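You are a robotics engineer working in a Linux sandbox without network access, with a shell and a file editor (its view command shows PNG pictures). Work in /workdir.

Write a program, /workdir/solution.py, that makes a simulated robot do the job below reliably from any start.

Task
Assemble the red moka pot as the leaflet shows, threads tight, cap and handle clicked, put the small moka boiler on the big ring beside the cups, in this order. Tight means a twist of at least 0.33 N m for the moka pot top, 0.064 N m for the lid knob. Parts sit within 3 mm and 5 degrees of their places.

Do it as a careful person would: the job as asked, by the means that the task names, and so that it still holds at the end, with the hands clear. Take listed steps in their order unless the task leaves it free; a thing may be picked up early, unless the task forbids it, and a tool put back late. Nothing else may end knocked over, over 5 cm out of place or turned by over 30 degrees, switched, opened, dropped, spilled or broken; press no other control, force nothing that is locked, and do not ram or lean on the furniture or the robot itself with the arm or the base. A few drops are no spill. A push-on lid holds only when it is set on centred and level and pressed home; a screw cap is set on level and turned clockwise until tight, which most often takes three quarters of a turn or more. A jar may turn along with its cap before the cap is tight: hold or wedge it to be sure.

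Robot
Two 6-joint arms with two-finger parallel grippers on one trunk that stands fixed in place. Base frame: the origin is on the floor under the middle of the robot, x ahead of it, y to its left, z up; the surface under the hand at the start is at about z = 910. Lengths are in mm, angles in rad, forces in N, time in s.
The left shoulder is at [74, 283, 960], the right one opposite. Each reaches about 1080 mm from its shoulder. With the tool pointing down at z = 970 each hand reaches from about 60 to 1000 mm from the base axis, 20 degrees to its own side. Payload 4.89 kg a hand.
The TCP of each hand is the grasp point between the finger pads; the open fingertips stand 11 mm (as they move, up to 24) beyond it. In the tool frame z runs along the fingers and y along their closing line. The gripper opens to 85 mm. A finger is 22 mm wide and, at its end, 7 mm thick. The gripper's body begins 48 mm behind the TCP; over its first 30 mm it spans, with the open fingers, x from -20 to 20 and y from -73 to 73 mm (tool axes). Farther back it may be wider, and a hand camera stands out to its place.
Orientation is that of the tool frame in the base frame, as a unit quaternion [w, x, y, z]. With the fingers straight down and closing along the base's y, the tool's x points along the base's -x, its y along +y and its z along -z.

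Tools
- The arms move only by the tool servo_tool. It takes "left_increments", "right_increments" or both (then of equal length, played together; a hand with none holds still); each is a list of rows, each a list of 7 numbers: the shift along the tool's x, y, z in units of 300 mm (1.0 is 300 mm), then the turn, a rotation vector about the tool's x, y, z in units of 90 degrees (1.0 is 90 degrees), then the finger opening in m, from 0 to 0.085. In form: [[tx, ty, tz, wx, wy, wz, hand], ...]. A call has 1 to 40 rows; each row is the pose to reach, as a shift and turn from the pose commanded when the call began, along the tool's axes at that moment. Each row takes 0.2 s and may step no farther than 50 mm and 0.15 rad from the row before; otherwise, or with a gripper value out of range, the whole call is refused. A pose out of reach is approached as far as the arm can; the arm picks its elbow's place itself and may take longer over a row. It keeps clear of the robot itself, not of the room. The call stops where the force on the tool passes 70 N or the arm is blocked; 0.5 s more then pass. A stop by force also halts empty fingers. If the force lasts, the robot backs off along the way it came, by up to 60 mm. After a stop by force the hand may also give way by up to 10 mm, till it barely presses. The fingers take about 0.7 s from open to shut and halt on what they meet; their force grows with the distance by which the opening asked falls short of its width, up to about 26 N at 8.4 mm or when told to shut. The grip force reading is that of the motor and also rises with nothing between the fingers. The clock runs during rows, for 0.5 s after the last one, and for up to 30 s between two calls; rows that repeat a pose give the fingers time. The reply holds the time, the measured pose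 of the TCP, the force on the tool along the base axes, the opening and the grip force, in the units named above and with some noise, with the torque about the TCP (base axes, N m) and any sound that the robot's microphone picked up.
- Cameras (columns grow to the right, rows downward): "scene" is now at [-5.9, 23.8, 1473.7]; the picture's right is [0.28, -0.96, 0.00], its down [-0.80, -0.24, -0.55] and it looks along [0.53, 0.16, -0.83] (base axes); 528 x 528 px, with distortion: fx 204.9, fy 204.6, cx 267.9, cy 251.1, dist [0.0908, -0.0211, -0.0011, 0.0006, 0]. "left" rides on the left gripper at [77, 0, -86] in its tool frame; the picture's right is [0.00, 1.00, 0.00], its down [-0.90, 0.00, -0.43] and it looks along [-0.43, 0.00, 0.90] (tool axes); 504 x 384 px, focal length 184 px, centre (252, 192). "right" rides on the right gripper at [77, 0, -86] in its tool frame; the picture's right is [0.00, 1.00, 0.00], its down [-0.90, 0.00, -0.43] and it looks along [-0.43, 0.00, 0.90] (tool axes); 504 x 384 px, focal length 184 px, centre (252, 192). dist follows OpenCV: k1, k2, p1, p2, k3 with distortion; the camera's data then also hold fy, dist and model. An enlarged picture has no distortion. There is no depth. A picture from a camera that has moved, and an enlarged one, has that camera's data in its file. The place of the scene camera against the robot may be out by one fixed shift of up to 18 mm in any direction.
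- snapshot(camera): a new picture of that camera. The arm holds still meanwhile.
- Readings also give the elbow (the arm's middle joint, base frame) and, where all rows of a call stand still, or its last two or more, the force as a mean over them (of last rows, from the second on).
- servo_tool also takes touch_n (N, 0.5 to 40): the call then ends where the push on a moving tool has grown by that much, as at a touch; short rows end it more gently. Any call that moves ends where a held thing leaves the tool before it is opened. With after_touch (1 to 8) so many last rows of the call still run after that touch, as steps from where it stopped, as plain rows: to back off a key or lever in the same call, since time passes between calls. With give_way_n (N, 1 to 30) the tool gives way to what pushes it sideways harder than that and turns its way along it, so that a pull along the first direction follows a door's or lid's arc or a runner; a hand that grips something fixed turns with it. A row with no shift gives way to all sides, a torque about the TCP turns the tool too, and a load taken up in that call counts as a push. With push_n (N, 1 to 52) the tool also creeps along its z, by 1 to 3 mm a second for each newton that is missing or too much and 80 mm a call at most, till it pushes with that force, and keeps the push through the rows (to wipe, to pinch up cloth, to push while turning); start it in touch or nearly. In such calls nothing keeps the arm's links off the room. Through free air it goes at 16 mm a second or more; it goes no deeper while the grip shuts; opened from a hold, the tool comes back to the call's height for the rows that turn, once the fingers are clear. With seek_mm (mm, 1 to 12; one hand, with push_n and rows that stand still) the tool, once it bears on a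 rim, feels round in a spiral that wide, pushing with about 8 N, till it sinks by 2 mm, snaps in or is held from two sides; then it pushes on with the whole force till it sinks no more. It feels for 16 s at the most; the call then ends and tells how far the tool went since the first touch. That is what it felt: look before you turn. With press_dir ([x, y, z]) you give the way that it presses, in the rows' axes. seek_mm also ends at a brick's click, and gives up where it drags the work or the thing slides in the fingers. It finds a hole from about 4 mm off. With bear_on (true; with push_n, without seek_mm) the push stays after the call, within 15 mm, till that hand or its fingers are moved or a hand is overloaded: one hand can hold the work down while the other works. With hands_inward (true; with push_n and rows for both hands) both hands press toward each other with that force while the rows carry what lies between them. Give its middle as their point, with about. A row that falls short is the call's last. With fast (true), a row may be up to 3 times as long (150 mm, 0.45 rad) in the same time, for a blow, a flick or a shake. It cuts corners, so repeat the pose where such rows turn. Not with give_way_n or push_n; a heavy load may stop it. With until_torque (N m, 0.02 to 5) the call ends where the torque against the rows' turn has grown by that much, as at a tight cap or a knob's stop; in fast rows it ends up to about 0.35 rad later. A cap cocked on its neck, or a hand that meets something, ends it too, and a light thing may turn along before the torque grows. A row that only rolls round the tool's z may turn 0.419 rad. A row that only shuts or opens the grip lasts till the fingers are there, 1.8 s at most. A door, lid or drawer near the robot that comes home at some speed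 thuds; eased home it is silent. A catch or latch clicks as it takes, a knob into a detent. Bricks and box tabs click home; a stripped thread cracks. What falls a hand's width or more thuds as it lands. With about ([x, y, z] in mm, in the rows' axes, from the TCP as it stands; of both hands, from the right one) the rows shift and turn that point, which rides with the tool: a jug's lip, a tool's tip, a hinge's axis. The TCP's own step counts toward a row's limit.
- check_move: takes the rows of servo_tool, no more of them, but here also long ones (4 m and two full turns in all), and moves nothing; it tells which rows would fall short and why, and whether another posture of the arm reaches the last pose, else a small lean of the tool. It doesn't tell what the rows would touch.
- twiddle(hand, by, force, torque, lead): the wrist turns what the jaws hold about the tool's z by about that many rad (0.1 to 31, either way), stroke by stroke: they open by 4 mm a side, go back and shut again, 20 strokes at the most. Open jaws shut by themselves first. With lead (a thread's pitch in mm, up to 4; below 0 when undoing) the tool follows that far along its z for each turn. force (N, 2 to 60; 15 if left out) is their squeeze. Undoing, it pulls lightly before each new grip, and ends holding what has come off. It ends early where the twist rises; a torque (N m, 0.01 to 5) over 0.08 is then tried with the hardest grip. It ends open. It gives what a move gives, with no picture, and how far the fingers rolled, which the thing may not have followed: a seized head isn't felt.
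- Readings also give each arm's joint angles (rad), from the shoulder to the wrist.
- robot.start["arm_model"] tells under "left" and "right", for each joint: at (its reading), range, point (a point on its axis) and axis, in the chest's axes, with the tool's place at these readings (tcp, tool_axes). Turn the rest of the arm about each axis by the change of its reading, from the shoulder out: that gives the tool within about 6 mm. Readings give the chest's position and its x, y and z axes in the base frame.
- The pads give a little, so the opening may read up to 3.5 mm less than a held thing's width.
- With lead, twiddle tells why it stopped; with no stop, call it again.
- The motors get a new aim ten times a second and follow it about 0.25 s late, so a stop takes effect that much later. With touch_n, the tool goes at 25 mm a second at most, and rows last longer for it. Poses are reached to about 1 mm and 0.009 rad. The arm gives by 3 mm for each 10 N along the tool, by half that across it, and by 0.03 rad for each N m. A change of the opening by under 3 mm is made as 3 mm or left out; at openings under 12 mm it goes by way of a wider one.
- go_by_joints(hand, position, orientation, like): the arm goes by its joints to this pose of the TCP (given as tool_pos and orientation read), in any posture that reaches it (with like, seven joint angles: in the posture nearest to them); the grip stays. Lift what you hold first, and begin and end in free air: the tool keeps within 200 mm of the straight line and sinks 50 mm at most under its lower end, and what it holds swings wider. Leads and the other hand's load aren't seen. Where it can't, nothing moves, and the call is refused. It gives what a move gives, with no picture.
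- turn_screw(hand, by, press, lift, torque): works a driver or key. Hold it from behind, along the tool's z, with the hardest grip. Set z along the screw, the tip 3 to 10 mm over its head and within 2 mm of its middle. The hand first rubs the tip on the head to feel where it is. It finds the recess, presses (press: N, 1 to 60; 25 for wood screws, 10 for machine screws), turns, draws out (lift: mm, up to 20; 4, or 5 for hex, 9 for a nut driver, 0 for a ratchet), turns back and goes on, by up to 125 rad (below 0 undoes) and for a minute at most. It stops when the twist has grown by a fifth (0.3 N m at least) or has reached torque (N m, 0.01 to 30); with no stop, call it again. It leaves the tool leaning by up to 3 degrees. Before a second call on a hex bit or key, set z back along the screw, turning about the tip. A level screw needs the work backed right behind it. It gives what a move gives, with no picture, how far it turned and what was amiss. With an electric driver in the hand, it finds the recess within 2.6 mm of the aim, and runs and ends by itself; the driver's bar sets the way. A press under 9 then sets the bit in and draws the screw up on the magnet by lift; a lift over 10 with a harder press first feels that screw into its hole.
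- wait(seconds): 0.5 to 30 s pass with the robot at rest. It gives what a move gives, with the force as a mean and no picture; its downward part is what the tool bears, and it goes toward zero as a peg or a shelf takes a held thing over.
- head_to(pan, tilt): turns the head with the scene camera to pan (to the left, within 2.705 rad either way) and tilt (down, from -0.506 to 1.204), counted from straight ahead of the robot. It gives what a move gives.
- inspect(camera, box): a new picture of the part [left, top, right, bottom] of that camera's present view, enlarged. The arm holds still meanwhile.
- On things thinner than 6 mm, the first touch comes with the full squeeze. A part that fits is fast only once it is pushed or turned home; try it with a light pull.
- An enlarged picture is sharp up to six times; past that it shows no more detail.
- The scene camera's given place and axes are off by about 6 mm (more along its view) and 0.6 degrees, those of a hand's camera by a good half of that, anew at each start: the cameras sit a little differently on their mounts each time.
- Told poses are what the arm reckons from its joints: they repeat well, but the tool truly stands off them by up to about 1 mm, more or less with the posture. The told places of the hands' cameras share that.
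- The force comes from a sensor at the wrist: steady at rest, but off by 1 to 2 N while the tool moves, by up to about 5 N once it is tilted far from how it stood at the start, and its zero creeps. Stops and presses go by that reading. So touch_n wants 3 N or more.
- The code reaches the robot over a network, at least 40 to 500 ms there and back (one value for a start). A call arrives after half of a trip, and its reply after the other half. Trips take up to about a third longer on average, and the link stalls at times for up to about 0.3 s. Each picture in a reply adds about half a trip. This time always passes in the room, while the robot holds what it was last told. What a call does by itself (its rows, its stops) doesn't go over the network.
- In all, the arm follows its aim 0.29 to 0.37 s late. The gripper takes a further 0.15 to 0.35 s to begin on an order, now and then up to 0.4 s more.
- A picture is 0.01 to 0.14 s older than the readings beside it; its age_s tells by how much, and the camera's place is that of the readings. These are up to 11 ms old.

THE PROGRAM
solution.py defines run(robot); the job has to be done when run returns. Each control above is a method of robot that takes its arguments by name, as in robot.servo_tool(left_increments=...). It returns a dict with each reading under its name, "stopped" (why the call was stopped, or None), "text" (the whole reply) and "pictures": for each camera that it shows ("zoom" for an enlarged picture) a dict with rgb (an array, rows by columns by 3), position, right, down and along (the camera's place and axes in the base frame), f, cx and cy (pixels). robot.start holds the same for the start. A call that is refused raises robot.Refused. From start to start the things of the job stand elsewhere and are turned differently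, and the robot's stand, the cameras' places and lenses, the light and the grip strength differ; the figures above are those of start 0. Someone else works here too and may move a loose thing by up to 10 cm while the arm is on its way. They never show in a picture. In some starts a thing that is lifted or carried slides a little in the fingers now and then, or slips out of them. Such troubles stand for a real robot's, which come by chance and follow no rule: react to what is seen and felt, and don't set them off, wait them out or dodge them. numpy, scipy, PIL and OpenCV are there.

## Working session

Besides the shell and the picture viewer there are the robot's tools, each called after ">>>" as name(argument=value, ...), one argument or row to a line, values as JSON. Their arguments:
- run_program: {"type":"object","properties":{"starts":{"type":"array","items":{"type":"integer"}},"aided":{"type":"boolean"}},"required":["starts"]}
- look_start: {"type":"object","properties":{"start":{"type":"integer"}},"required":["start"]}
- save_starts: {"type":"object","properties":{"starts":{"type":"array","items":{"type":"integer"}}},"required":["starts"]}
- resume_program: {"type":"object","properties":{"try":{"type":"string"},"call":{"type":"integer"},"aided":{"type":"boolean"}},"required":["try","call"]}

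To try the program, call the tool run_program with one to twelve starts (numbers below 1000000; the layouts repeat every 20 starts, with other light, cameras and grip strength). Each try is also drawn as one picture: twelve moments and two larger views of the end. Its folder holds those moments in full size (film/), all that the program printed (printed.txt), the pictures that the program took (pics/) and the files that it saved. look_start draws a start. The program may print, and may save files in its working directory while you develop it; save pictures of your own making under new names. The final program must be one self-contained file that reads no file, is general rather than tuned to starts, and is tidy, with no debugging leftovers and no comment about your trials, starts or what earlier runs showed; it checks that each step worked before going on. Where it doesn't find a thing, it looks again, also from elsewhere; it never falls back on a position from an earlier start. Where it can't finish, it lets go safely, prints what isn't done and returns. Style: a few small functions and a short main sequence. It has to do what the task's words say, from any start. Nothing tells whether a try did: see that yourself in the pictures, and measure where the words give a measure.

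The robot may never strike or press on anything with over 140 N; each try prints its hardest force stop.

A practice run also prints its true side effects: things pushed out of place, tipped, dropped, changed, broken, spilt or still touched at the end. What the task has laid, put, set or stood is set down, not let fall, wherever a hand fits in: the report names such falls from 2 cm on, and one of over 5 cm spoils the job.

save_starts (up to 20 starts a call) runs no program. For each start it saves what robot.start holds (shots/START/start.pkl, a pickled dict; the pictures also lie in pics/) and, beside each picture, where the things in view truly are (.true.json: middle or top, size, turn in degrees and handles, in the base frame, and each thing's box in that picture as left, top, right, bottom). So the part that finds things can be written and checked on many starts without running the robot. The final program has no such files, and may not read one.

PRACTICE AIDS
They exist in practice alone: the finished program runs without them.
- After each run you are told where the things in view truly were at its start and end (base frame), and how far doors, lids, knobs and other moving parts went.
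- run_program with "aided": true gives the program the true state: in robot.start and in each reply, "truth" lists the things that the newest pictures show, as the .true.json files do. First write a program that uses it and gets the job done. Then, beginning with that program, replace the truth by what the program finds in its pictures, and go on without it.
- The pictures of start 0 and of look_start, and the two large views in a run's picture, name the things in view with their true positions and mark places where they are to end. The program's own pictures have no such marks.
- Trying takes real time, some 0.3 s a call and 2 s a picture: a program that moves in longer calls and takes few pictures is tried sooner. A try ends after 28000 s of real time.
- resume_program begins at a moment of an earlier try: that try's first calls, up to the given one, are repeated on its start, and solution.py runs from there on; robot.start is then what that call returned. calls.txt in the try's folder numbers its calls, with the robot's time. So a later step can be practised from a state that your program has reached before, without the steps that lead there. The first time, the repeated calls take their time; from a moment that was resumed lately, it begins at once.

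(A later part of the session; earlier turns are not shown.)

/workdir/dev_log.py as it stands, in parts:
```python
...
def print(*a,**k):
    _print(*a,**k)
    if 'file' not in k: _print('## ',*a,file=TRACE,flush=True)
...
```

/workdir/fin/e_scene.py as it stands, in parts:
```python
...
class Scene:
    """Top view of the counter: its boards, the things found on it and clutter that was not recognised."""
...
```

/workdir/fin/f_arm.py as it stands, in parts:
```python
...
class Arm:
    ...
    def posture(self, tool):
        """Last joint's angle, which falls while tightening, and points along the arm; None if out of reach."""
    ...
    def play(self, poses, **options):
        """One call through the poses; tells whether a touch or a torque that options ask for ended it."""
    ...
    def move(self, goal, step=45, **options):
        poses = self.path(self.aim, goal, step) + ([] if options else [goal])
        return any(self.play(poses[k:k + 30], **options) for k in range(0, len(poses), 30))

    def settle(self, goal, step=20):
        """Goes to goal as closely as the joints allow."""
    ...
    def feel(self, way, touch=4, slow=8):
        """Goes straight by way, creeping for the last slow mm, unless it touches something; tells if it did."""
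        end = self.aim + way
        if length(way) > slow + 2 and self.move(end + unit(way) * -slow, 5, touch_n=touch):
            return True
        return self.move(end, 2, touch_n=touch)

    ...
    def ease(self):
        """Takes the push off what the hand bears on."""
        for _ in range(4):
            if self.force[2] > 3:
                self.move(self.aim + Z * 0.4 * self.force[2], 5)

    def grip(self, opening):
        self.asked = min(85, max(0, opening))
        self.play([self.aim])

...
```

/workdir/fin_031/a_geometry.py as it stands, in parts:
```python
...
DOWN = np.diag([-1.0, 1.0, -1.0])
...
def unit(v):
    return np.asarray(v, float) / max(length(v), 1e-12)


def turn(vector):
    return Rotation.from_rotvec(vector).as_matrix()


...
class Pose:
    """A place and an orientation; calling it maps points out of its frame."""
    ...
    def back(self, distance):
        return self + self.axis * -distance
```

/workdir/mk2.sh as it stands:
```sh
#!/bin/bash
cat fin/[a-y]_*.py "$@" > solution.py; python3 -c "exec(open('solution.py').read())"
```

```bash
cd /workdir && sed -n 305,313p runs/035_start1/calls.txt | cut -c1-150; cat > dev_x1.py <<'E'


def run(robot):
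    np.set_printoptions(precision=2, suppress=True, linewidth=200)
    sc=Scene(); L=Arm(robot,'left',sc); R=Arm(robot,'right',sc); L.asked=47
    def tr(tag,cam='scene'):
        t=robot.snapshot(camera=cam)['truth']; t={x['name']:x for x in (t['things'] if isinstance(t,dict) else t)}
        a,b=t.get('moka pot top'),t.get('small moka boiler')
        print(tag,'L',L.tool.p,'F',L.force,'T',L.torque,'g',L.opening,'RT',R.torque,a and b and ((a['yaw']-b['yaw'])%360,a['yaw'],b['yaw'],b['centre']),flush=True)
    def tw(step,n,**k): L.play([L.aim@Pose(R=turn(Z*step*(i+1))) for i in range(n)],**k)
    tr('start')
    for push in (42,52):
        L.play([L.aim]*5,push_n=push); tr(f'push {push}')
        for k in range(4): tw(0.02,5,push_n=push); tr('turn')
        L.play([L.aim]*3,push_n=push); tr('still')
        L.play([L.aim]*3,push_n=push); tr('still')
    L.ease(); tr('eased')
    b=np.r_[L.tool.p[:2],910+150+22]
    L.move(L.aim+Z*150,10); tr('lifted')
    d=unit((1,1,0)); Rr=np.c_[Z,np.cross(d,Z),d]
    goal=Pose(b-d*6,Rr); print(R.posture(goal) and R.posture(goal)[0], L.posture(L.tool)[0])
    R.move(Pose((380,-300,1350),DOWN)); R.move(goal.back(110)+Z*150); R.move(goal.back(110)); R.settle(goal.back(50)); R.feel(d*50); R.grip(40); print(R.opening,R.tool.p); tr('held')
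    for k in range(14):
        tw(0.01,2); tr('twist')
E
./mk2.sh dev_x1.py
```

```text
305 482.0 s servo_tool
306 483.6 s servo_tool
307 485.5 s servo_tool
308 487.4 s servo_tool
309 488.7 s servo_tool
310 491.1 s servo_tool
311 492.8 s servo_tool
312 494.6 s servo_tool
313 496.3 s servo_tool
```

>>> resume_program(
  try="035_start1",
  call=310,
  aided=true,
)

```text
start 1: the program crashed; ended at 539 s after 41 calls; force stops 0; side effects: pot top is still touched; picture: runs/036_start1/film.png
truly, at the start (base frame, mm): small moka boiler middle [525.0, -33.0, 939.0], turned -124.0 degrees; moka pot funnel middle [578.0, 275.0, 936.0], turned -32.0 degrees; sieve insert middle [532.0, 366.0, 918.0], turned 29.0 degrees; coffee pad middle [335.0, 5.0, 916.0], turned -176.0 degrees; rubber gasket middle [395.0, 225.0, 929.0], turned -90.0 degrees; filter disc middle [395.0, 125.0, 928.0], turned -90.0 degrees; moka pot lid middle [585.0, -303.0, 924.0], turned -58.0 degrees; moka pot top middle [521.0, -150.0, 956.0], turned -136.0 degrees; splash cap middle [439.0, -17.0, 918.0], turned 95.0 degrees; moka pot handle middle [390.0, -257.0, 926.0], turned -88.0 degrees; lid knob middle [388.0, -36.0, 920.0], turned -80.0 degrees; big ring beside the cups top [745.0, -345.0, 912.0], turned -90.0 degrees; short beech board middle [443.0, -270.0, 914.0], turned -88.0 degrees; espresso cup middle [645.0, -70.0, 938.0], turned 150.0 degrees; long beech board middle [440.0, 175.0, 924.0], turned -90.0 degrees; espresso cup middle [750.0, -80.0, 938.0], turned 110.0 degrees
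truly, at the end (base frame, mm): small moka boiler middle [526.0, -38.0, 1087.0], turned -59.0 degrees; moka pot funnel middle [529.0, -37.0, 1092.0], turned 30.0 degrees; sieve insert middle [528.0, -37.0, 1107.0], turned 90.0 degrees; coffee pad middle [528.0, -36.0, 1108.0], turned -113.0 degrees; rubber gasket middle [529.0, -36.0, 1119.0], turned -29.0 degrees; filter disc middle [528.0, -37.0, 1121.0], turned -32.0 degrees; moka pot lid middle [585.0, -303.0, 924.0], turned -58.0 degrees; moka pot top middle [528.0, -33.0, 1145.0], turned 97.0 degrees; splash cap middle [439.0, -17.0, 918.0], turned 95.0 degrees; moka pot handle middle [390.0, -257.0, 926.0], turned -88.0 degrees; lid knob middle [388.0, -36.0, 920.0], turned -80.0 degrees; big ring beside the cups top [745.0, -345.0, 912.0], turned -90.0 degrees; espresso cup middle [645.0, -70.0, 938.0], turned 150.0 degrees; short beech board middle [443.0, -270.0, 914.0], turned -88.0 degrees; espresso cup middle [750.0, -80.0, 938.0], turned 110.0 degrees; long beech board middle [440.0, 175.0, 924.0], turned -90.0 degrees
truly, parts that move: swing-top jar lid turns from 0 (shut) to 192 (open) degrees: 192 at the start, 192 to 192 on the way, 192 at the end; front left ring knob turns from 0 (shut) to 285 (open) degrees: 0 at the start, 0 to 0 on the way, 0 at the end; rear left ring knob turns from 0 (shut) to 285 (open) degrees: 0 at the start, 0 to 0 on the way, 0 at the end; top cutlery unit drawer slides from 0 (shut) to 475 (open) mm: 0 at the start, 0 to 0 on the way, 0 at the end; pantry cupboard drawer slides from 0 (shut) to 475 (open) mm: 0 at the start, 0 to 0 on the way, 0 at the end; oven mode dial turns from 0 (shut) to 270 (open) degrees: 0 at the start, 0 to 0 on the way, 0 at the end
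1002.1] F [-2.7 -1.  41.9] T [-0.04  0.06  0.44] g 71.3 RT [0.02 0.06 0.  ] (159.0, 121.0, -38.0, [527.0, -39.0, 939.0])
still L [ 528.5  -36.9 1002. ] F [-2.5 -0.8 41.7] T [-0.05  0.04  0.14] g 71.3 RT [0.02 0.06 0.  ] (159.0, 121.0, -38.0, [527.0, -39.0, 939.0])
still L [ 528.6  -36.9 1002. ] F [-2.3 -0.6 42. ] T [-0.05  0.05  0.05] g 71.3 RT [0.02 0.06 0.  ] (159.0, 121.0, -38.0, [527.0, -39.0, 939.0])
push 52 L [ 528.6  -36.9 1002. ] F [-3.2  0.1 52.3] T [0.   0.15 0.03] g 71.3 RT [0.02 0.06 0.  ] (159.0, 121.0, -38.0, [527.0, -39.0, 939.0])
turn L [ 528.6  -37.  1002. ] F [-2.7 -0.2 52.5] T [-0.03  0.17  0.66] g 71.3 RT [0.02 0.06 0.  ] (158.0, 116.0, -42.0, [527.0, -39.0, 939.0])
turn L [ 528.7  -36.9 1002. ] F [-4.1 -0.7 52.5] T [0.06 0.11 0.51] g 71.3 RT [0.02 0.06 0.  ] (158.0, 110.0, -48.0, [527.0, -39.0, 939.0])
turn L [ 528.7  -36.9 1001.9] F [-3.5 -0.7 50.6] T [0.01 0.16 0.59] g 71.3 RT [0.02 0.06 0.  ] (157.0, 104.0, -53.0, [527.0, -38.0, 939.0])
turn L [ 528.6  -37.  1001.9] F [-2.4 -1.9 52.6] T [0.1  0.06 0.62] g 71.3 RT [0.02 0.06 0.  ] (156.0, 98.0, -58.0, [527.0, -38.0, 939.0])
still L [ 528.7  -37.  1001.9] F [-4.1 -0.8 52.6] T [0.07 0.08 0.22] g 71.3 RT [0.02 0.06 0.  ] (157.0, 98.0, -59.0, [527.0, -38.0, 939.0])
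still L [ 528.7  -37.  1001.9] F [-4.3 -0.6 53.1] T [0.07 0.06 0.1 ] g 71.6 RT [0.02 0.06 0.  ] (157.0, 98.0, -59.0, [527.0, -38.0, 939.0])
eased L [ 527.9  -35.9 1002.3] F [-0.7 -0.5  1.8] T [-0.12 -0.39  0.02] g 71.3 RT [0.02 0.06 0.  ] (156.0, 97.0, -59.0, [526.0, -37.0, 939.0])
lifted L [ 528.7  -36.2 1151.3] F [-1.9  0.4 -3.6] T [-0.04 -0.28 -0.01] g 70.7 RT [0.02 0.06 0.  ] (156.0, 97.0, -59.0, [526.0, -38.0, 1088.0])
-3.141592653589793 -0.900680401545117
Traceback (most recent call last):
  File "solution.py", line 1366, in run
    R.move(Pose((380,-300,1350),DOWN)); R.move(goal.back(110)+Z*150); R.move(goal.back(110)); R.settle(goal.back(50)); R.feel(d*50); R.grip(40); print(R.opening,R.tool.p); tr('held')
                                                                                              ~~~~~~~~^^^^^^^^^^^^^^^
  File "solution.py", line 811, in settle
    raise Trouble(f"the {self.side} arm does not get to {goal.p.round()}")
<run_path>.Trouble: the right arm does not get to [ 488.  -75. 1082.]
```

```bash
cd /workdir && head -8 runs/036_start1/printed.txt | cut -c1-200; tail -5 runs/036_start1/calls.txt
```

```text
start L [ 527.4  -35.3 1002.3] F [-1.1  0.3  8.3] T [ 0.   -0.14  0.1 ] g 71.3 RT [0.02 0.06 0.  ] (165.0, 143.0, -22.0, [527.0, -38.0, 939.0])
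push 42 L [ 527.7  -35.6 1002.2] F [-4.7  3.8 41.7] T [0.13 0.09 0.02] g 71.3 RT [0.02 0.06 0.  ] (165.0, 143.0, -22.0, [527.0, -38.0, 939.0])
turn L [ 528.   -36.  1002.1] F [-5.6  0.6 42.4] T [ 0.27 -0.08  0.38] g 71.3 RT [0.02 0.06 0.  ] (161.0, 138.0, -23.0, [527.0, -38.0, 939.0])
turn L [ 528.4  -36.4 1002.1] F [-3.2  1.4 43.2] T [-0.07 -0.08  0.43] g 71.3 RT [0.02 0.06 0.  ] (160.0, 133.0, -27.0, [527.0, -39.0, 939.0])
turn L [ 528.9  -36.8 1002.1] F [-2.7  1.  39.8] T [-0.05 -0.05  0.44] g 71.3 RT [0.02 0.06 0.  ] (160.0, 127.0, -33.0, [528.0, -39.0, 939.0])
turn L [ 528.5  -37.  1002.1] F [-2.7 -1.  41.9] T [-0.04  0.06  0.44] g 71.3 RT [0.02 0.06 0.  ] (159.0, 121.0, -38.0, [527.0, -39.0, 939.0])
still L [ 528.5  -36.9 1002. ] F [-2.5 -0.8 41.7] T [-0.05  0.04  0.14] g 71.3 RT [0.02 0.06 0.  ] (159.0, 121.0, -38.0, [527.0, -39.0, 939.0])
still L [ 528.6  -36.9 1002. ] F [-2.3 -0.6 42. ] T [-0.05  0.05  0.05] g 71.3 RT [0.02 0.06 0.  ] (159.0, 121.0, -38.0, [527.0, -39.0, 939.0])
347 533.7 s servo_tool
348 535.7 s servo_tool
349 536.9 s servo_tool
350 538.0 s servo_tool
351 539.0 s servo_tool
```

View /workdir/runs/036_start1/film.png

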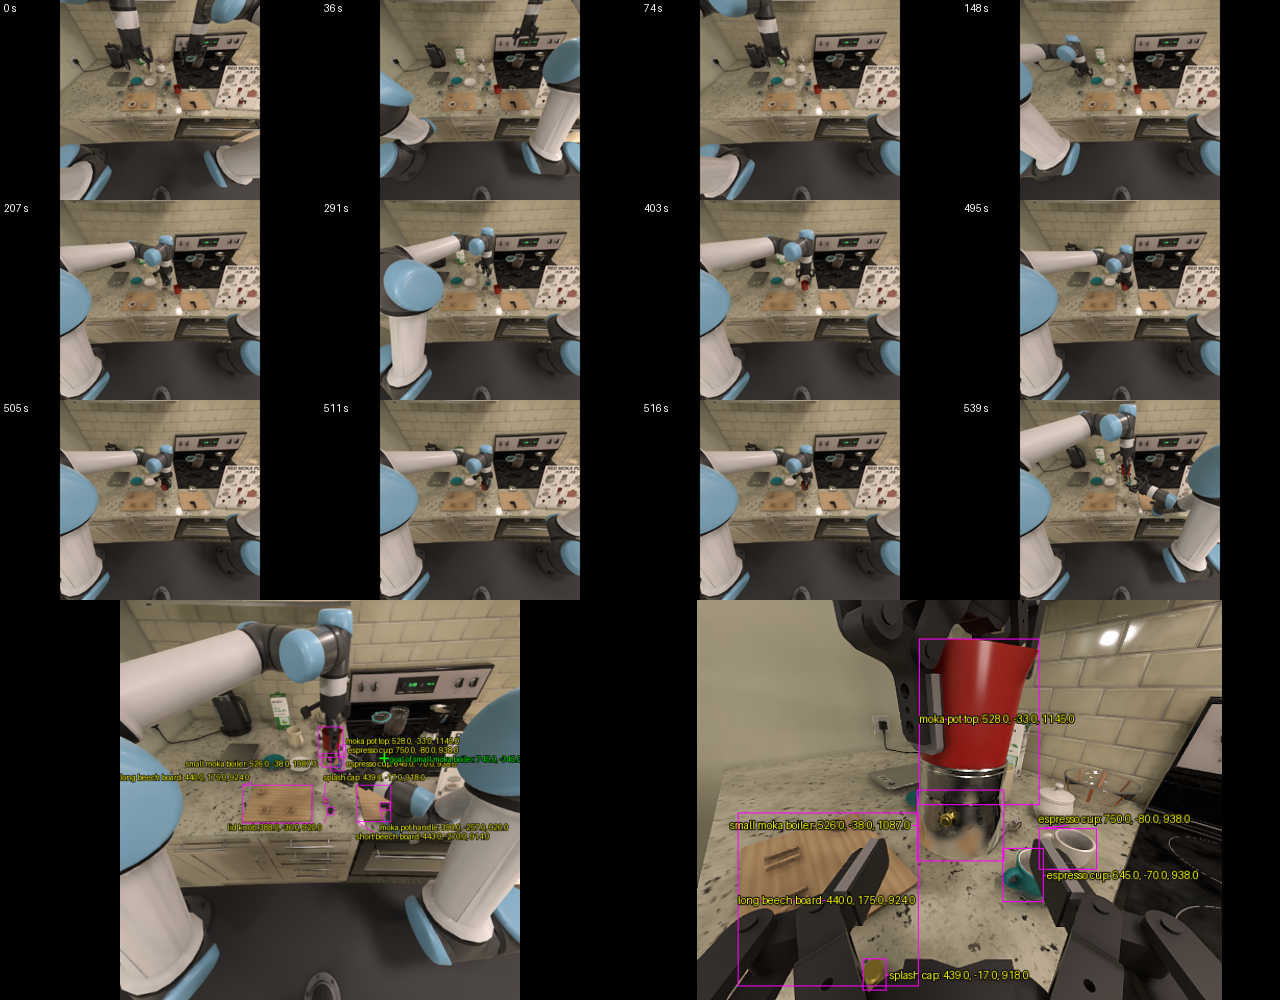

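```bash
cd /workdir && sed -n 159,222p runs/035_start1/trace.txt | cut -c1-175; for s in 0 1 2 3; do echo == $s; grep "# release\|# sits\|# seat_of" runs/035_start$s/trace.txt | head -19| cut -c1-170; done
```

```text
  # > install sieve real 347 cpu 104
  # > take sieve real 347 cpu 104
82 147.8 l 11  [609.8, 295.2, 1022.7] F [-0.4, 0.4, 0.5] T [-0.05, -0.08, -0.01] g 55.6 0.1 J6 0.25 
      err [ 0.9  0.1 -0.4] [-0.  0. -3.]
83 inspect left 33
84 149.7 l 5  [564.2, 464.9, 1024.9] F [-0.6, -0.8, 0.2] T [0.13, -0.11, -0.03] g 55.6 0.1 J6 -0.084 
      err [ 1.   0.5 -0.3] [-0.  0. -3.]
85 inspect left 34
  # locate sieve 0.56 at [532.4 366.1 909.3] d [ 1.  -0.4  1.2] rot [-0.6 -2.8  0. ] tilt 0.7 yaw 0 true [532.0, 366.0] foot 909.5 tilt 0 yaw 29.0
86 151.9 l 4  [531.5, 367.1, 1023.2] F [0.0, 0.6, 0.0] T [-0.06, -0.01, -0.01] g 55.6 0.0 J6 0.084 
      err [ 0.1  0.4 -0.2] [ 0.  1. -1.]
87 153.0 l 2  [531.6, 366.8, 993.2] F [-0.9, 0.3, 0.6] T [-0.04, -0.15, 0.01] g 55.6 0.1 J6 0.084 
      err [ 0.1  0.  -0.2] [ 2.  2. -1.]
88 inspect left 35
  # locate sieve 0.54 at [532.6 366.1 909.5] d [0.1 0.  0.2] rot [ 0.2 -0.3  0. ] tilt 0.8 yaw 0 true [532.0, 366.0] foot 909.5 tilt 0 yaw 29.0
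89 154.5 l 2  [531.6, 366.0, 978.5] F [-0.6, 0.2, 0.2] T [-0.03, -0.09, 0.0] g 55.6 0.1 J6 0.087 
      err [ 0.2 -0.4 -0.4] [-0. -1. -1.]
90 156.5 l 6 touch_n=4 [531.7, 366.2, 951.1] F [-1.0, -0.2, 1.0] T [0.03, -0.15, 0.0] g 55.6 0.1 J6 0.087 
      err [0.3 0.  0. ] [ 2. -1. -1.]
91 158.0 l 4 touch_n=4 [531.6, 366.0, 943.2] F [-0.6, 0.0, 0.3] T [0.01, -0.08, -0.01] g 55.6 0.0 J6 0.087 
      err [ 0.6 -0.1 -0.1] [-0. -3. -1.]
92 159.6 l 1  [531.6, 366.0, 943.4] F [-0.9, 0.2, 0.8] T [-0.02, -0.13, -0.01] g 42.4 34.9 J6 0.087 
      err [ 0.4 -0.1 -0.2] [-0. -3. -1.]
93 161.1 l 4  [531.4, 366.0, 957.9] F [-0.6, 0.0, -0.9] T [0.01, -0.1, -0.01] g 42.4 34.9 J6 0.087 
      err [ 0.5 -0.   0.3] [-0. -3. -1.]
  # > put_in left sieve real 363 cpu 105
94 inspect left 36
  # check_hold sieve 0.60 at [533.1 366.5 923.3] d [-0.8  0.3  0.6] rot [-0.7  0.2 -0. ] tilt 0.5 yaw 0 true [532.0, 366.0] foot 924.5 tilt 0 yaw 29.0
  # check_hold sieve 0.60 at [533.1 366.5 923.3] d [-0.8  0.3  0.6] rot [-0.7  0.2 -0.1] tilt 0.5 yaw 0 true [532.0, 366.0] foot 924.5 tilt 0 yaw 29.0
95 162.9 l 3  [532.4, 365.8, 1033.5] F [-1.1, 0.3, -0.2] T [-0.05, -0.18, -0.03] g 42.4 34.5 J6 0.089 
      err [-0.6 -0.5 -0.4] [ 2. -0. -1.]
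96 165.3 l 8  [560.8, 55.8, 1044.3] F [-0.8, 0.3, 0.3] T [-0.05, -0.12, 0.0] g 42.4 34.9 J6 0.674 
      err [0.  0.1 1.1] [-4.  5. -2.]
97 inspect left 37
98 167.1 l 5  [600.9, -94.1, 1046.6] F [-0.8, 0.5, -0.2] T [-0.07, -0.12, -0.01] g 42.4 34.5 J6 0.843 
      err [-0.  -0.1  0.7] [-4.  3. -2.]
99 inspect left 38
  # locate pot 0.63 at [527.3 -34.2 909.3] d [-0.1  0.4 -0.4] rot [ 0.2  0.1 -0. ] tilt 0.1 yaw -0 true [525.0, -33.0] foot 910.0 tilt 0 yaw -124.0
  # seat_of funnel 0.69 at [527.4 -34.2 917.3] d [ 0.1 -0.   0. ] rot [0. 0. 0.] tilt 0.0 yaw -0 true [527.0, -35.0] foot 918.0 tilt 0 yaw -34.0
100 169.2 l 4  [526.3, -33.9, 1048.2] F [-0.9, -0.3, -0.6] T [0.05, -0.14, -0.01] g 42.4 34.8 J6 0.827 
      err [-0.6  0.5 -0.3] [-4.  3. -4.]
101 inspect left 39
  # check_hold sieve 0.57 at [ 527.7  -33.8 1013.2] d [ 0.1 -0.3  0.4] rot [ 0.4  0.2 -0.1] tilt 0.4 yaw 0 true [527.0, -34.0] foot 1014.5 tilt 1 yaw 29.0
  # check_hold sieve 0.57 at [ 527.7  -33.9 1013.2] d [ 0.1 -0.3  0.4] rot [ 0.4  0.2 -0.1] tilt 0.4 yaw 0 true [527.0, -34.0] foot 1014.5 tilt 1 yaw 29.0
102 171.5 l 6  [526.3, -33.9, 1008.2] F [-1.2, 0.2, -0.1] T [-0.02, -0.19, 0.01] g 42.4 35.8 J6 0.833 
      err [-0.6  0.4  0.1] [-4. -3. -3.]
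103 174.2 l 14 touch_n=4 [526.4, -34.1, 991.8] F [-0.8, 0.1, 1.5] T [0.02, -0.1, 0.0] g 42.4 35.0 J6 0.833 stopped in row 11 (left hand): the force on the tool changed by as m
      err [ -0.6   0.  -11.5] [-3. -2. -2.]
  # release sieve foot [528.  -33.7 956.8] tilt 0.3
104 175.6 l 1  [526.4, -34.1, 991.8] F [-0.6, 0.0, 0.7] T [0.01, -0.1, 0.01] g 49.1 0.1 J6 0.833 
      err [-0.4  0.   0. ] [-3. -2. -2.]
105 177.0 l 3  [526.3, -34.2, 1009.8] F [-0.7, 0.1, 0.2] T [0.01, -0.12, -0.02] g 49.1 0.1 J6 0.833 
      err [-0.4 -0.1  0.3] [-3. -2. -2.]
  # > sits sieve left  real 386 cpu 106
106 178.1 l 2  [526.4, -34.1, 1025.6] F [-0.9, -0.2, 0.1] T [0.03, -0.14, 0.0] g 49.1 0.0 J6 0.833 
      err [-0.4 -0.  -0.6] [-2. -2. -2.]
107 179.7 l 4  [562.1, 54.9, 1049.2] F [-0.9, -0.7, 0.1] T [0.11, -0.14, -0.02] g 49.1 0.1 J6 0.674 
      err [-0.3 -0.4  0.1] [-0.  2. -2.]
108 inspect left 40
109 181.6 l 5  [601.7, -94.7, 1049.4] F [-0.7, 0.7, 0.6] T [-0.09, -0.1, -0.01] g 49.1 0.0 J6 0.843 
      err [ 0.1 -0.1 -0.1] [-2. -0. -2.]
110 inspect left 41
  # sits sieve 0.63 at [527.2 -34.1 949.5] d [-0.1  0.1  0.2] rot [ 0.4  0.6 -0. ] tilt 0.7 yaw -0 true [527.0, -34.0] foot 949.5 tilt 0 yaw 27.0
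  # > install coffee pad real 391 cpu 106
== 0
  # seat_of boiler 0.53 at [510.4  80.  909.1] d [0.2 0.2 0. ] rot [0. 0. 0.] tilt 0.0 yaw -0 true [510.0, 81.0] foot 910.0 tilt 0 yaw -110.0
  # release funnel foot [510.4  79.6 918.6] tilt 0.1
  # sits funnel 0.50 at [509.9  80.9 916.7] d [-0.3  1.  -0.4] rot [ 0.1  0.3 -0. ] tilt 0.3 yaw -0 true [511.0, 81.0] foot 918.0 tilt 0 yaw -175.0
  # seat_of funnel 0.60 at [510.   80.8 916.9] d [-0.2  0.3  0. ] rot [0. 0. 0.] tilt 0.0 yaw 0 true [511.0, 81.0] foot 918.0 tilt 0 yaw -175.0
  # release sieve foot [510.   80.9 954.1] tilt 0.3
  # sits sieve 0.64 at [509.5  80.9 948.7] d [-0.6  0.4 -0.2] rot [-0.1  0.8  0. ] tilt 0.8 yaw 0 true [511.0, 81.0] foot 949.5 tilt 0 yaw 56.0
  # seat_of sieve 0.52 at [509.6  80.9 948.7] d [ 0.8 -0.4  0. ] rot [0. 0. 0.] tilt 0.0 yaw -0 true [511.0, 81.0] foot 949.5 tilt 0 yaw 56.0
  # release coffee pad foot [510.2  80.9 960.9] tilt 0.4
  # sits coffee pad 0.40 at [509.9  81.3 951.9] d [ 1.1 -0.   0.2] rot [ 0.7 -0.4  0. ] tilt 0.8 yaw -0 true [511.0, 81.0] foot 952.5 tilt 0 yaw -93.0
  # seat_of funnel 0.54 at [510.   80.3 916.8] d [-0.   0.6  0. ] rot [0. 0. 0.] tilt 0.0 yaw 0 true [511.0, 81.0] foot 918.0 tilt 0 yaw -175.0
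  # release gasket foot [510.1  80.  966.7] tilt 0.3
  # sits gasket 0.54 at [509.9  79.7 965.9] d [-0.2 -0.1 -0.4] rot [0.3 0.4 0. ] tilt 0.5 yaw 0 true [511.0, 80.0] foot 967.0 tilt 0 yaw -91.0
  # seat_of gasket 0.61 at [509.7  79.7 966.2] d [-0.6 -0.6  0. ] rot [0. 0. 0.] tilt 0.0 yaw 0 true [511.0, 80.0] foot 967.0 tilt 0 yaw -91.0
  # release filter disc foot [510.1  79.5 970.6] tilt 0.3
  # sits filter disc 0.51 at [510.   80.2 969.6] d [-0.3 -0.1  0.4] rot [ 0.8 -0.1 -0. ] tilt 0.8 yaw 0 true [512.0, 80.0] foot 970.5 tilt 0 yaw -90.0
  # seat_of boiler 0.43 at [510.5  80.  908.7] d [-0.5 -0.1  0. ] rot [0. 0. 0.] tilt 0.0 yaw 0 true [510.0, 81.0] foot 910.0 tilt 0 yaw -110.0
  # release top foot [510.3  79.9 960.8] tilt 0.2
  # sits top 0.50 at [509.   79.5 960.5] d [-2.  -0.6  2.3] rot [-0.   0.8  0. ] tilt 0.8 yaw -165 true [507.0, 79.0] foot 961.5 tilt 0 yaw -167.0
  # sits top 0.51 at [509.1  79.5 960.5] d [ 0.1  0.  -0. ] rot [-0.  -0.1 -2.3] tilt 0.7 yaw -168 true [507.0, 79.0] foot 961.5 tilt 0 yaw -167.0
== 1
  # seat_of boiler 0.59 at [527.3 -34.5 909.7] d [-0.1  0.1  0. ] rot [0. 0. 0.] tilt 0.0 yaw -0 true [525.0, -33.0] foot 910.0 tilt 0 yaw -124.0
  # release funnel foot [527.6 -34.7 918.5] tilt 0.3
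  # sits funnel 0.68 at [527.6 -34.5 917.4] d [ 0.2  0.1 -0.3] rot [-0.1 -0.2 -0. ] tilt 0.2 yaw -0 true [527.0, -35.0] foot 918.0 tilt 0 yaw -34.0
  # seat_of funnel 0.69 at [527.4 -34.2 917.3] d [ 0.1 -0.   0. ] rot [0. 0. 0.] tilt 0.0 yaw -0 true [527.0, -35.0] foot 918.0 tilt 0 yaw -34.0
  # release sieve foot [528.  -33.7 956.8] tilt 0.3
  # sits sieve 0.63 at [527.2 -34.1 949.5] d [-0.1  0.1  0.2] rot [ 0.4  0.6 -0. ] tilt 0.7 yaw -0 true [527.0, -34.0] foot 949.5 tilt 0 yaw 27.0
  # seat_of sieve 0.64 at [527.2 -34.3 949.1] d [-0.1  0.3  0. ] rot [0. 0. 0.] tilt 0.0 yaw -0 true [527.0, -34.0] foot 949.5 tilt 0 yaw 27.0
  # release coffee pad foot [528.  -34.1 961.7] tilt 0.1
  # sits coffee pad 0.61 at [527.6 -33.9 952.4] d [0.3 0.6 0.3] rot [ 0.6 -0.1 -0. ] tilt 0.6 yaw -0 true [527.0, -34.0] foot 952.5 tilt 0 yaw -176.0
  # seat_of funnel 0.62 at [527.6 -34.6 917.5] d [-0. -0.  0.] rot [0. 0. 0.] tilt 0.0 yaw -0 true [527.0, -35.0] foot 918.0 tilt 0 yaw -34.0
  # release gasket foot [527.8 -34.9 966.6] tilt 0.0
  # sits gasket 0.66 at [527.9 -34.7 966.9] d [ 0.2 -0.2 -0.1] rot [ 0.1 -0.2 -0. ] tilt 0.2 yaw -0 true [527.0, -35.0] foot 967.0 tilt 0 yaw -91.0
  # seat_of gasket 0.65 at [527.7 -34.7 966.8] d [ 0.4 -0.3  0. ] rot [0. 0. 0.] tilt 0.0 yaw -0 true [527.0, -35.0] foot 967.0 tilt 0 yaw -91.0
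  # release filter disc foot [527.8 -35.2 971.2] tilt 0.1
  # sits filter disc 0.60 at [527.1 -34.4 969.7] d [-0.2  0.  -0.1] rot [-0.1 -1.3 -0. ] tilt 1.3 yaw -0 true [527.0, -34.0] foot 970.5 tilt 0 yaw -92.0
  # seat_of boiler 0.47 at [527.4 -34.7 909.5] d [ 0.6 -0.2  0. ] rot [0. 0. 0.] tilt 0.0 yaw -0 true [525.0, -33.0] foot 910.0 tilt 0 yaw -124.0
  # release top foot [527.2 -35.5 961.5] tilt 0.2
  # sits top 0.59 at [527.  -35.5 961.1] d [ 0.2 -1.   2.2] rot [-0.1  0.3  0. ] tilt 0.3 yaw -135 true [524.0, -38.0] foot 961.5 tilt 0 yaw -135.0
  # sits top 0.59 at [527.  -35.6 961.1] d [-0.  -0.1  0. ] rot [-0.1  0.  -0.5] tilt 0.4 yaw -135 true [524.0, -38.0] foot 961.5 tilt 0 yaw -135.0
== 2
  # seat_of boiler 0.55 at [516.2 126.4 910.8] d [-0.2  0.1  0. ] rot [0. 0. 0.] tilt 0.0 yaw 0 true [513.0, 126.0] foot 910.0 tilt 0 yaw -82.0
  # release funnel foot [515.6 126.4 919.1] tilt 0.1
  # sits funnel 0.67 at [515.9 126.4 918.6] d [-0.5  0.1 -0.2] rot [-0.  -0.3 -0. ] tilt 0.3 yaw 0 true [515.0, 126.0] foot 918.0 tilt 0 yaw -70.0
  # seat_of funnel 0.69 at [515.7 126.4 918.4] d [-0.6  0.   0. ] rot [0. 0. 0.] tilt 0.0 yaw 0 true [515.0, 126.0] foot 918.0 tilt 0 yaw -70.0
  # release sieve foot [516.3 126.6 959.4] tilt 0.2
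  # sits sieve 0.58 at [516.  126.6 950.3] d [-0.2  0.2 -0.1] rot [ 0.3 -0.1 -0. ] tilt 0.3 yaw 0 true [515.0, 126.0] foot 949.5 tilt 0 yaw -93.0
  # seat_of sieve 0.63 at [516.  126.6 950.6] d [-0.5  0.1  0. ] rot [0. 0. 0.] tilt 0.0 yaw 0 true [515.0, 126.0] foot 949.5 tilt 0 yaw -93.0
  # release coffee pad foot [516.2 126.2 962.8] tilt 0.1
  # sits coffee pad 0.47 at [516.3 126.5 953.7] d [-0.2 -0.   0. ] rot [-0.7  0.1  0. ] tilt 0.7 yaw 0 true [515.0, 126.0] foot 952.5 tilt 0 yaw 126.0
  # seat_of funnel 0.58 at [515.9 126.5 918.3] d [-0.6  0.   0. ] rot [0. 0. 0.] tilt 0.0 yaw 0 true [515.0, 126.0] foot 918.0 tilt 0 yaw -70.0
  # release gasket foot [515.7 126.8 968.1] tilt 0.1
  # sits gasket 0.65 at [515.7 126.8 968.2] d [-0.7  0.3  0.4] rot [ 0.1 -0.6  0. ] tilt 0.6 yaw 0 true [515.0, 126.0] foot 967.0 tilt 0 yaw -94.0
  # seat_of gasket 0.59 at [515.9 126.8 968.3] d [-0.7  0.3  0. ] rot [0. 0. 0.] tilt 0.0 yaw 0 true [515.0, 126.0] foot 967.0 tilt 0 yaw -94.0
  # release filter disc foot [516.2 126.9 971.5] tilt 0.2
  # sits filter disc 0.54 at [516.5 127.5 971.1] d [-0.2  0.9 -0.2] rot [ 0.  -0.5 -0. ] tilt 0.5 yaw -0 true [516.0, 127.0] foot 970.5 tilt 0 yaw -94.0
  # seat_of boiler 0.50 at [516.2 126.5 910.7] d [-0.3  0.2  0. ] rot [0. 0. 0.] tilt 0.0 yaw -0 true [513.0, 126.0] foot 910.0 tilt 0 yaw -82.0
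  # release top foot [515.8 125.8 962.8] tilt 0.1
  # sits top 0.53 at [516.1 125.7 962.6] d [-0.4 -0.6  2.3] rot [-0.1 -0.2  0. ] tilt 0.2 yaw 0 true [519.0, 125.0] foot 961.5 tilt 0 yaw 0.0
  # sits top 0.54 at [516.5 125.9 962.5] d [ 0.4  0.2 -0. ] rot [ 0.1 -0.3  0.8] tilt 0.4 yaw 1 true [519.0, 125.0] foot 961.5 tilt 0 yaw 0.0
== 3
  # seat_of boiler 0.60 at [485.6   7.6 909.9] d [0.1 0.2 0. ] rot [0. 0. 0.] tilt 0.0 yaw -0 true [486.0, 10.0] foot 910.0 tilt 0 yaw 173.0
  # release funnel foot [485.7   7.3 918.8] tilt 0.2
  # sits funnel 0.67 at [485.5   7.6 917.8] d [-0.   0.1 -0.1] rot [-0.1  0.   0. ] tilt 0.1 yaw -0 true [486.0, 8.0] foot 918.0 tilt 0 yaw 101.0
  # seat_of funnel 0.65 at [485.5   7.6 917.8] d [-0. -0.  0.] rot [0. 0. 0.] tilt 0.0 yaw -0 true [486.0, 8.0] foot 918.0 tilt 0 yaw 101.0
  # release sieve foot [485.5   7.7 957.3] tilt 0.2
  # sits sieve 0.57 at [485.    7.  949.5] d [-0.6 -0.7 -0.3] rot [-0.1  0.4  0. ] tilt 0.5 yaw -0 true [485.0, 7.0] foot 949.5 tilt 0 yaw 138.0
  # seat_of sieve 0.53 at [485.    7.  949.8] d [-0.7 -0.7  0. ] rot [0. 0. 0.] tilt 0.0 yaw -0 true [485.0, 7.0] foot 949.5 tilt 0 yaw 138.0
  # release coffee pad foot [485.2   7.  961.6] tilt 0.1
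  # sits coffee pad 0.51 at [485.4   6.6 952.4] d [-0.2 -1.1 -0.4] rot [-1.3 -0.5  0. ] tilt 1.4 yaw 0 true [486.0, 7.0] foot 952.5 tilt 0 yaw -2.0
  # seat_of funnel 0.66 at [485.4   7.7 917.5] d [-0.2 -0.3  0. ] rot [0. 0. 0.] tilt 0.0 yaw -0 true [486.0, 7.0] foot 918.0 tilt 0 yaw 101.0
  # release gasket foot [486.    7.7 966.9] tilt 0.2
  # sits gasket 0.64 at [486.    7.7 967.1] d [ 0.3 -0.3  0.1] rot [ 0.1 -0.   0. ] tilt 0.1 yaw -0 true [486.0, 8.0] foot 967.0 tilt 0 yaw -88.0
  # seat_of gasket 0.63 at [485.8   7.6 967.6] d [0.7 0.  0. ] rot [0. 0. 0.] tilt 0.0 yaw 0 true [486.0, 8.0] foot 967.0 tilt 0 yaw -88.0
  # release filter disc foot [486.1   7.7 973.1] tilt 0.2
  # sits filter disc 0.56 at [485.7   7.7 969.8] d [ 0.6  0.1 -0.8] rot [-1.1  1.4 -0. ] tilt 1.8 yaw -0 true [486.0, 7.0] foot 970.5 tilt 0 yaw -79.0
  # seat_of boiler 0.52 at [485.5   7.8 909.6] d [-0.2 -0.   0. ] rot [0. 0. 0.] tilt 0.0 yaw 0 true [486.0, 10.0] foot 910.0 tilt 0 yaw 173.0
  # release top foot [485.7   7.7 961.7] tilt 0.1
  # sits top 0.52 at [486.4   8.2 961.1] d [0.7 0.4 2.1] rot [ 0.3 -0.1  0. ] tilt 0.3 yaw -105 true [486.0, 4.0] foot 961.5 tilt 0 yaw -105.0
  # sits top 0.52 at [486.4   8.2 961.1] d [ 0. -0. -0.] rot [-0.  -0.  -0.1] tilt 0.3 yaw -105 true [486.0, 4.0] foot 961.5 tilt 0 yaw -105.0
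```

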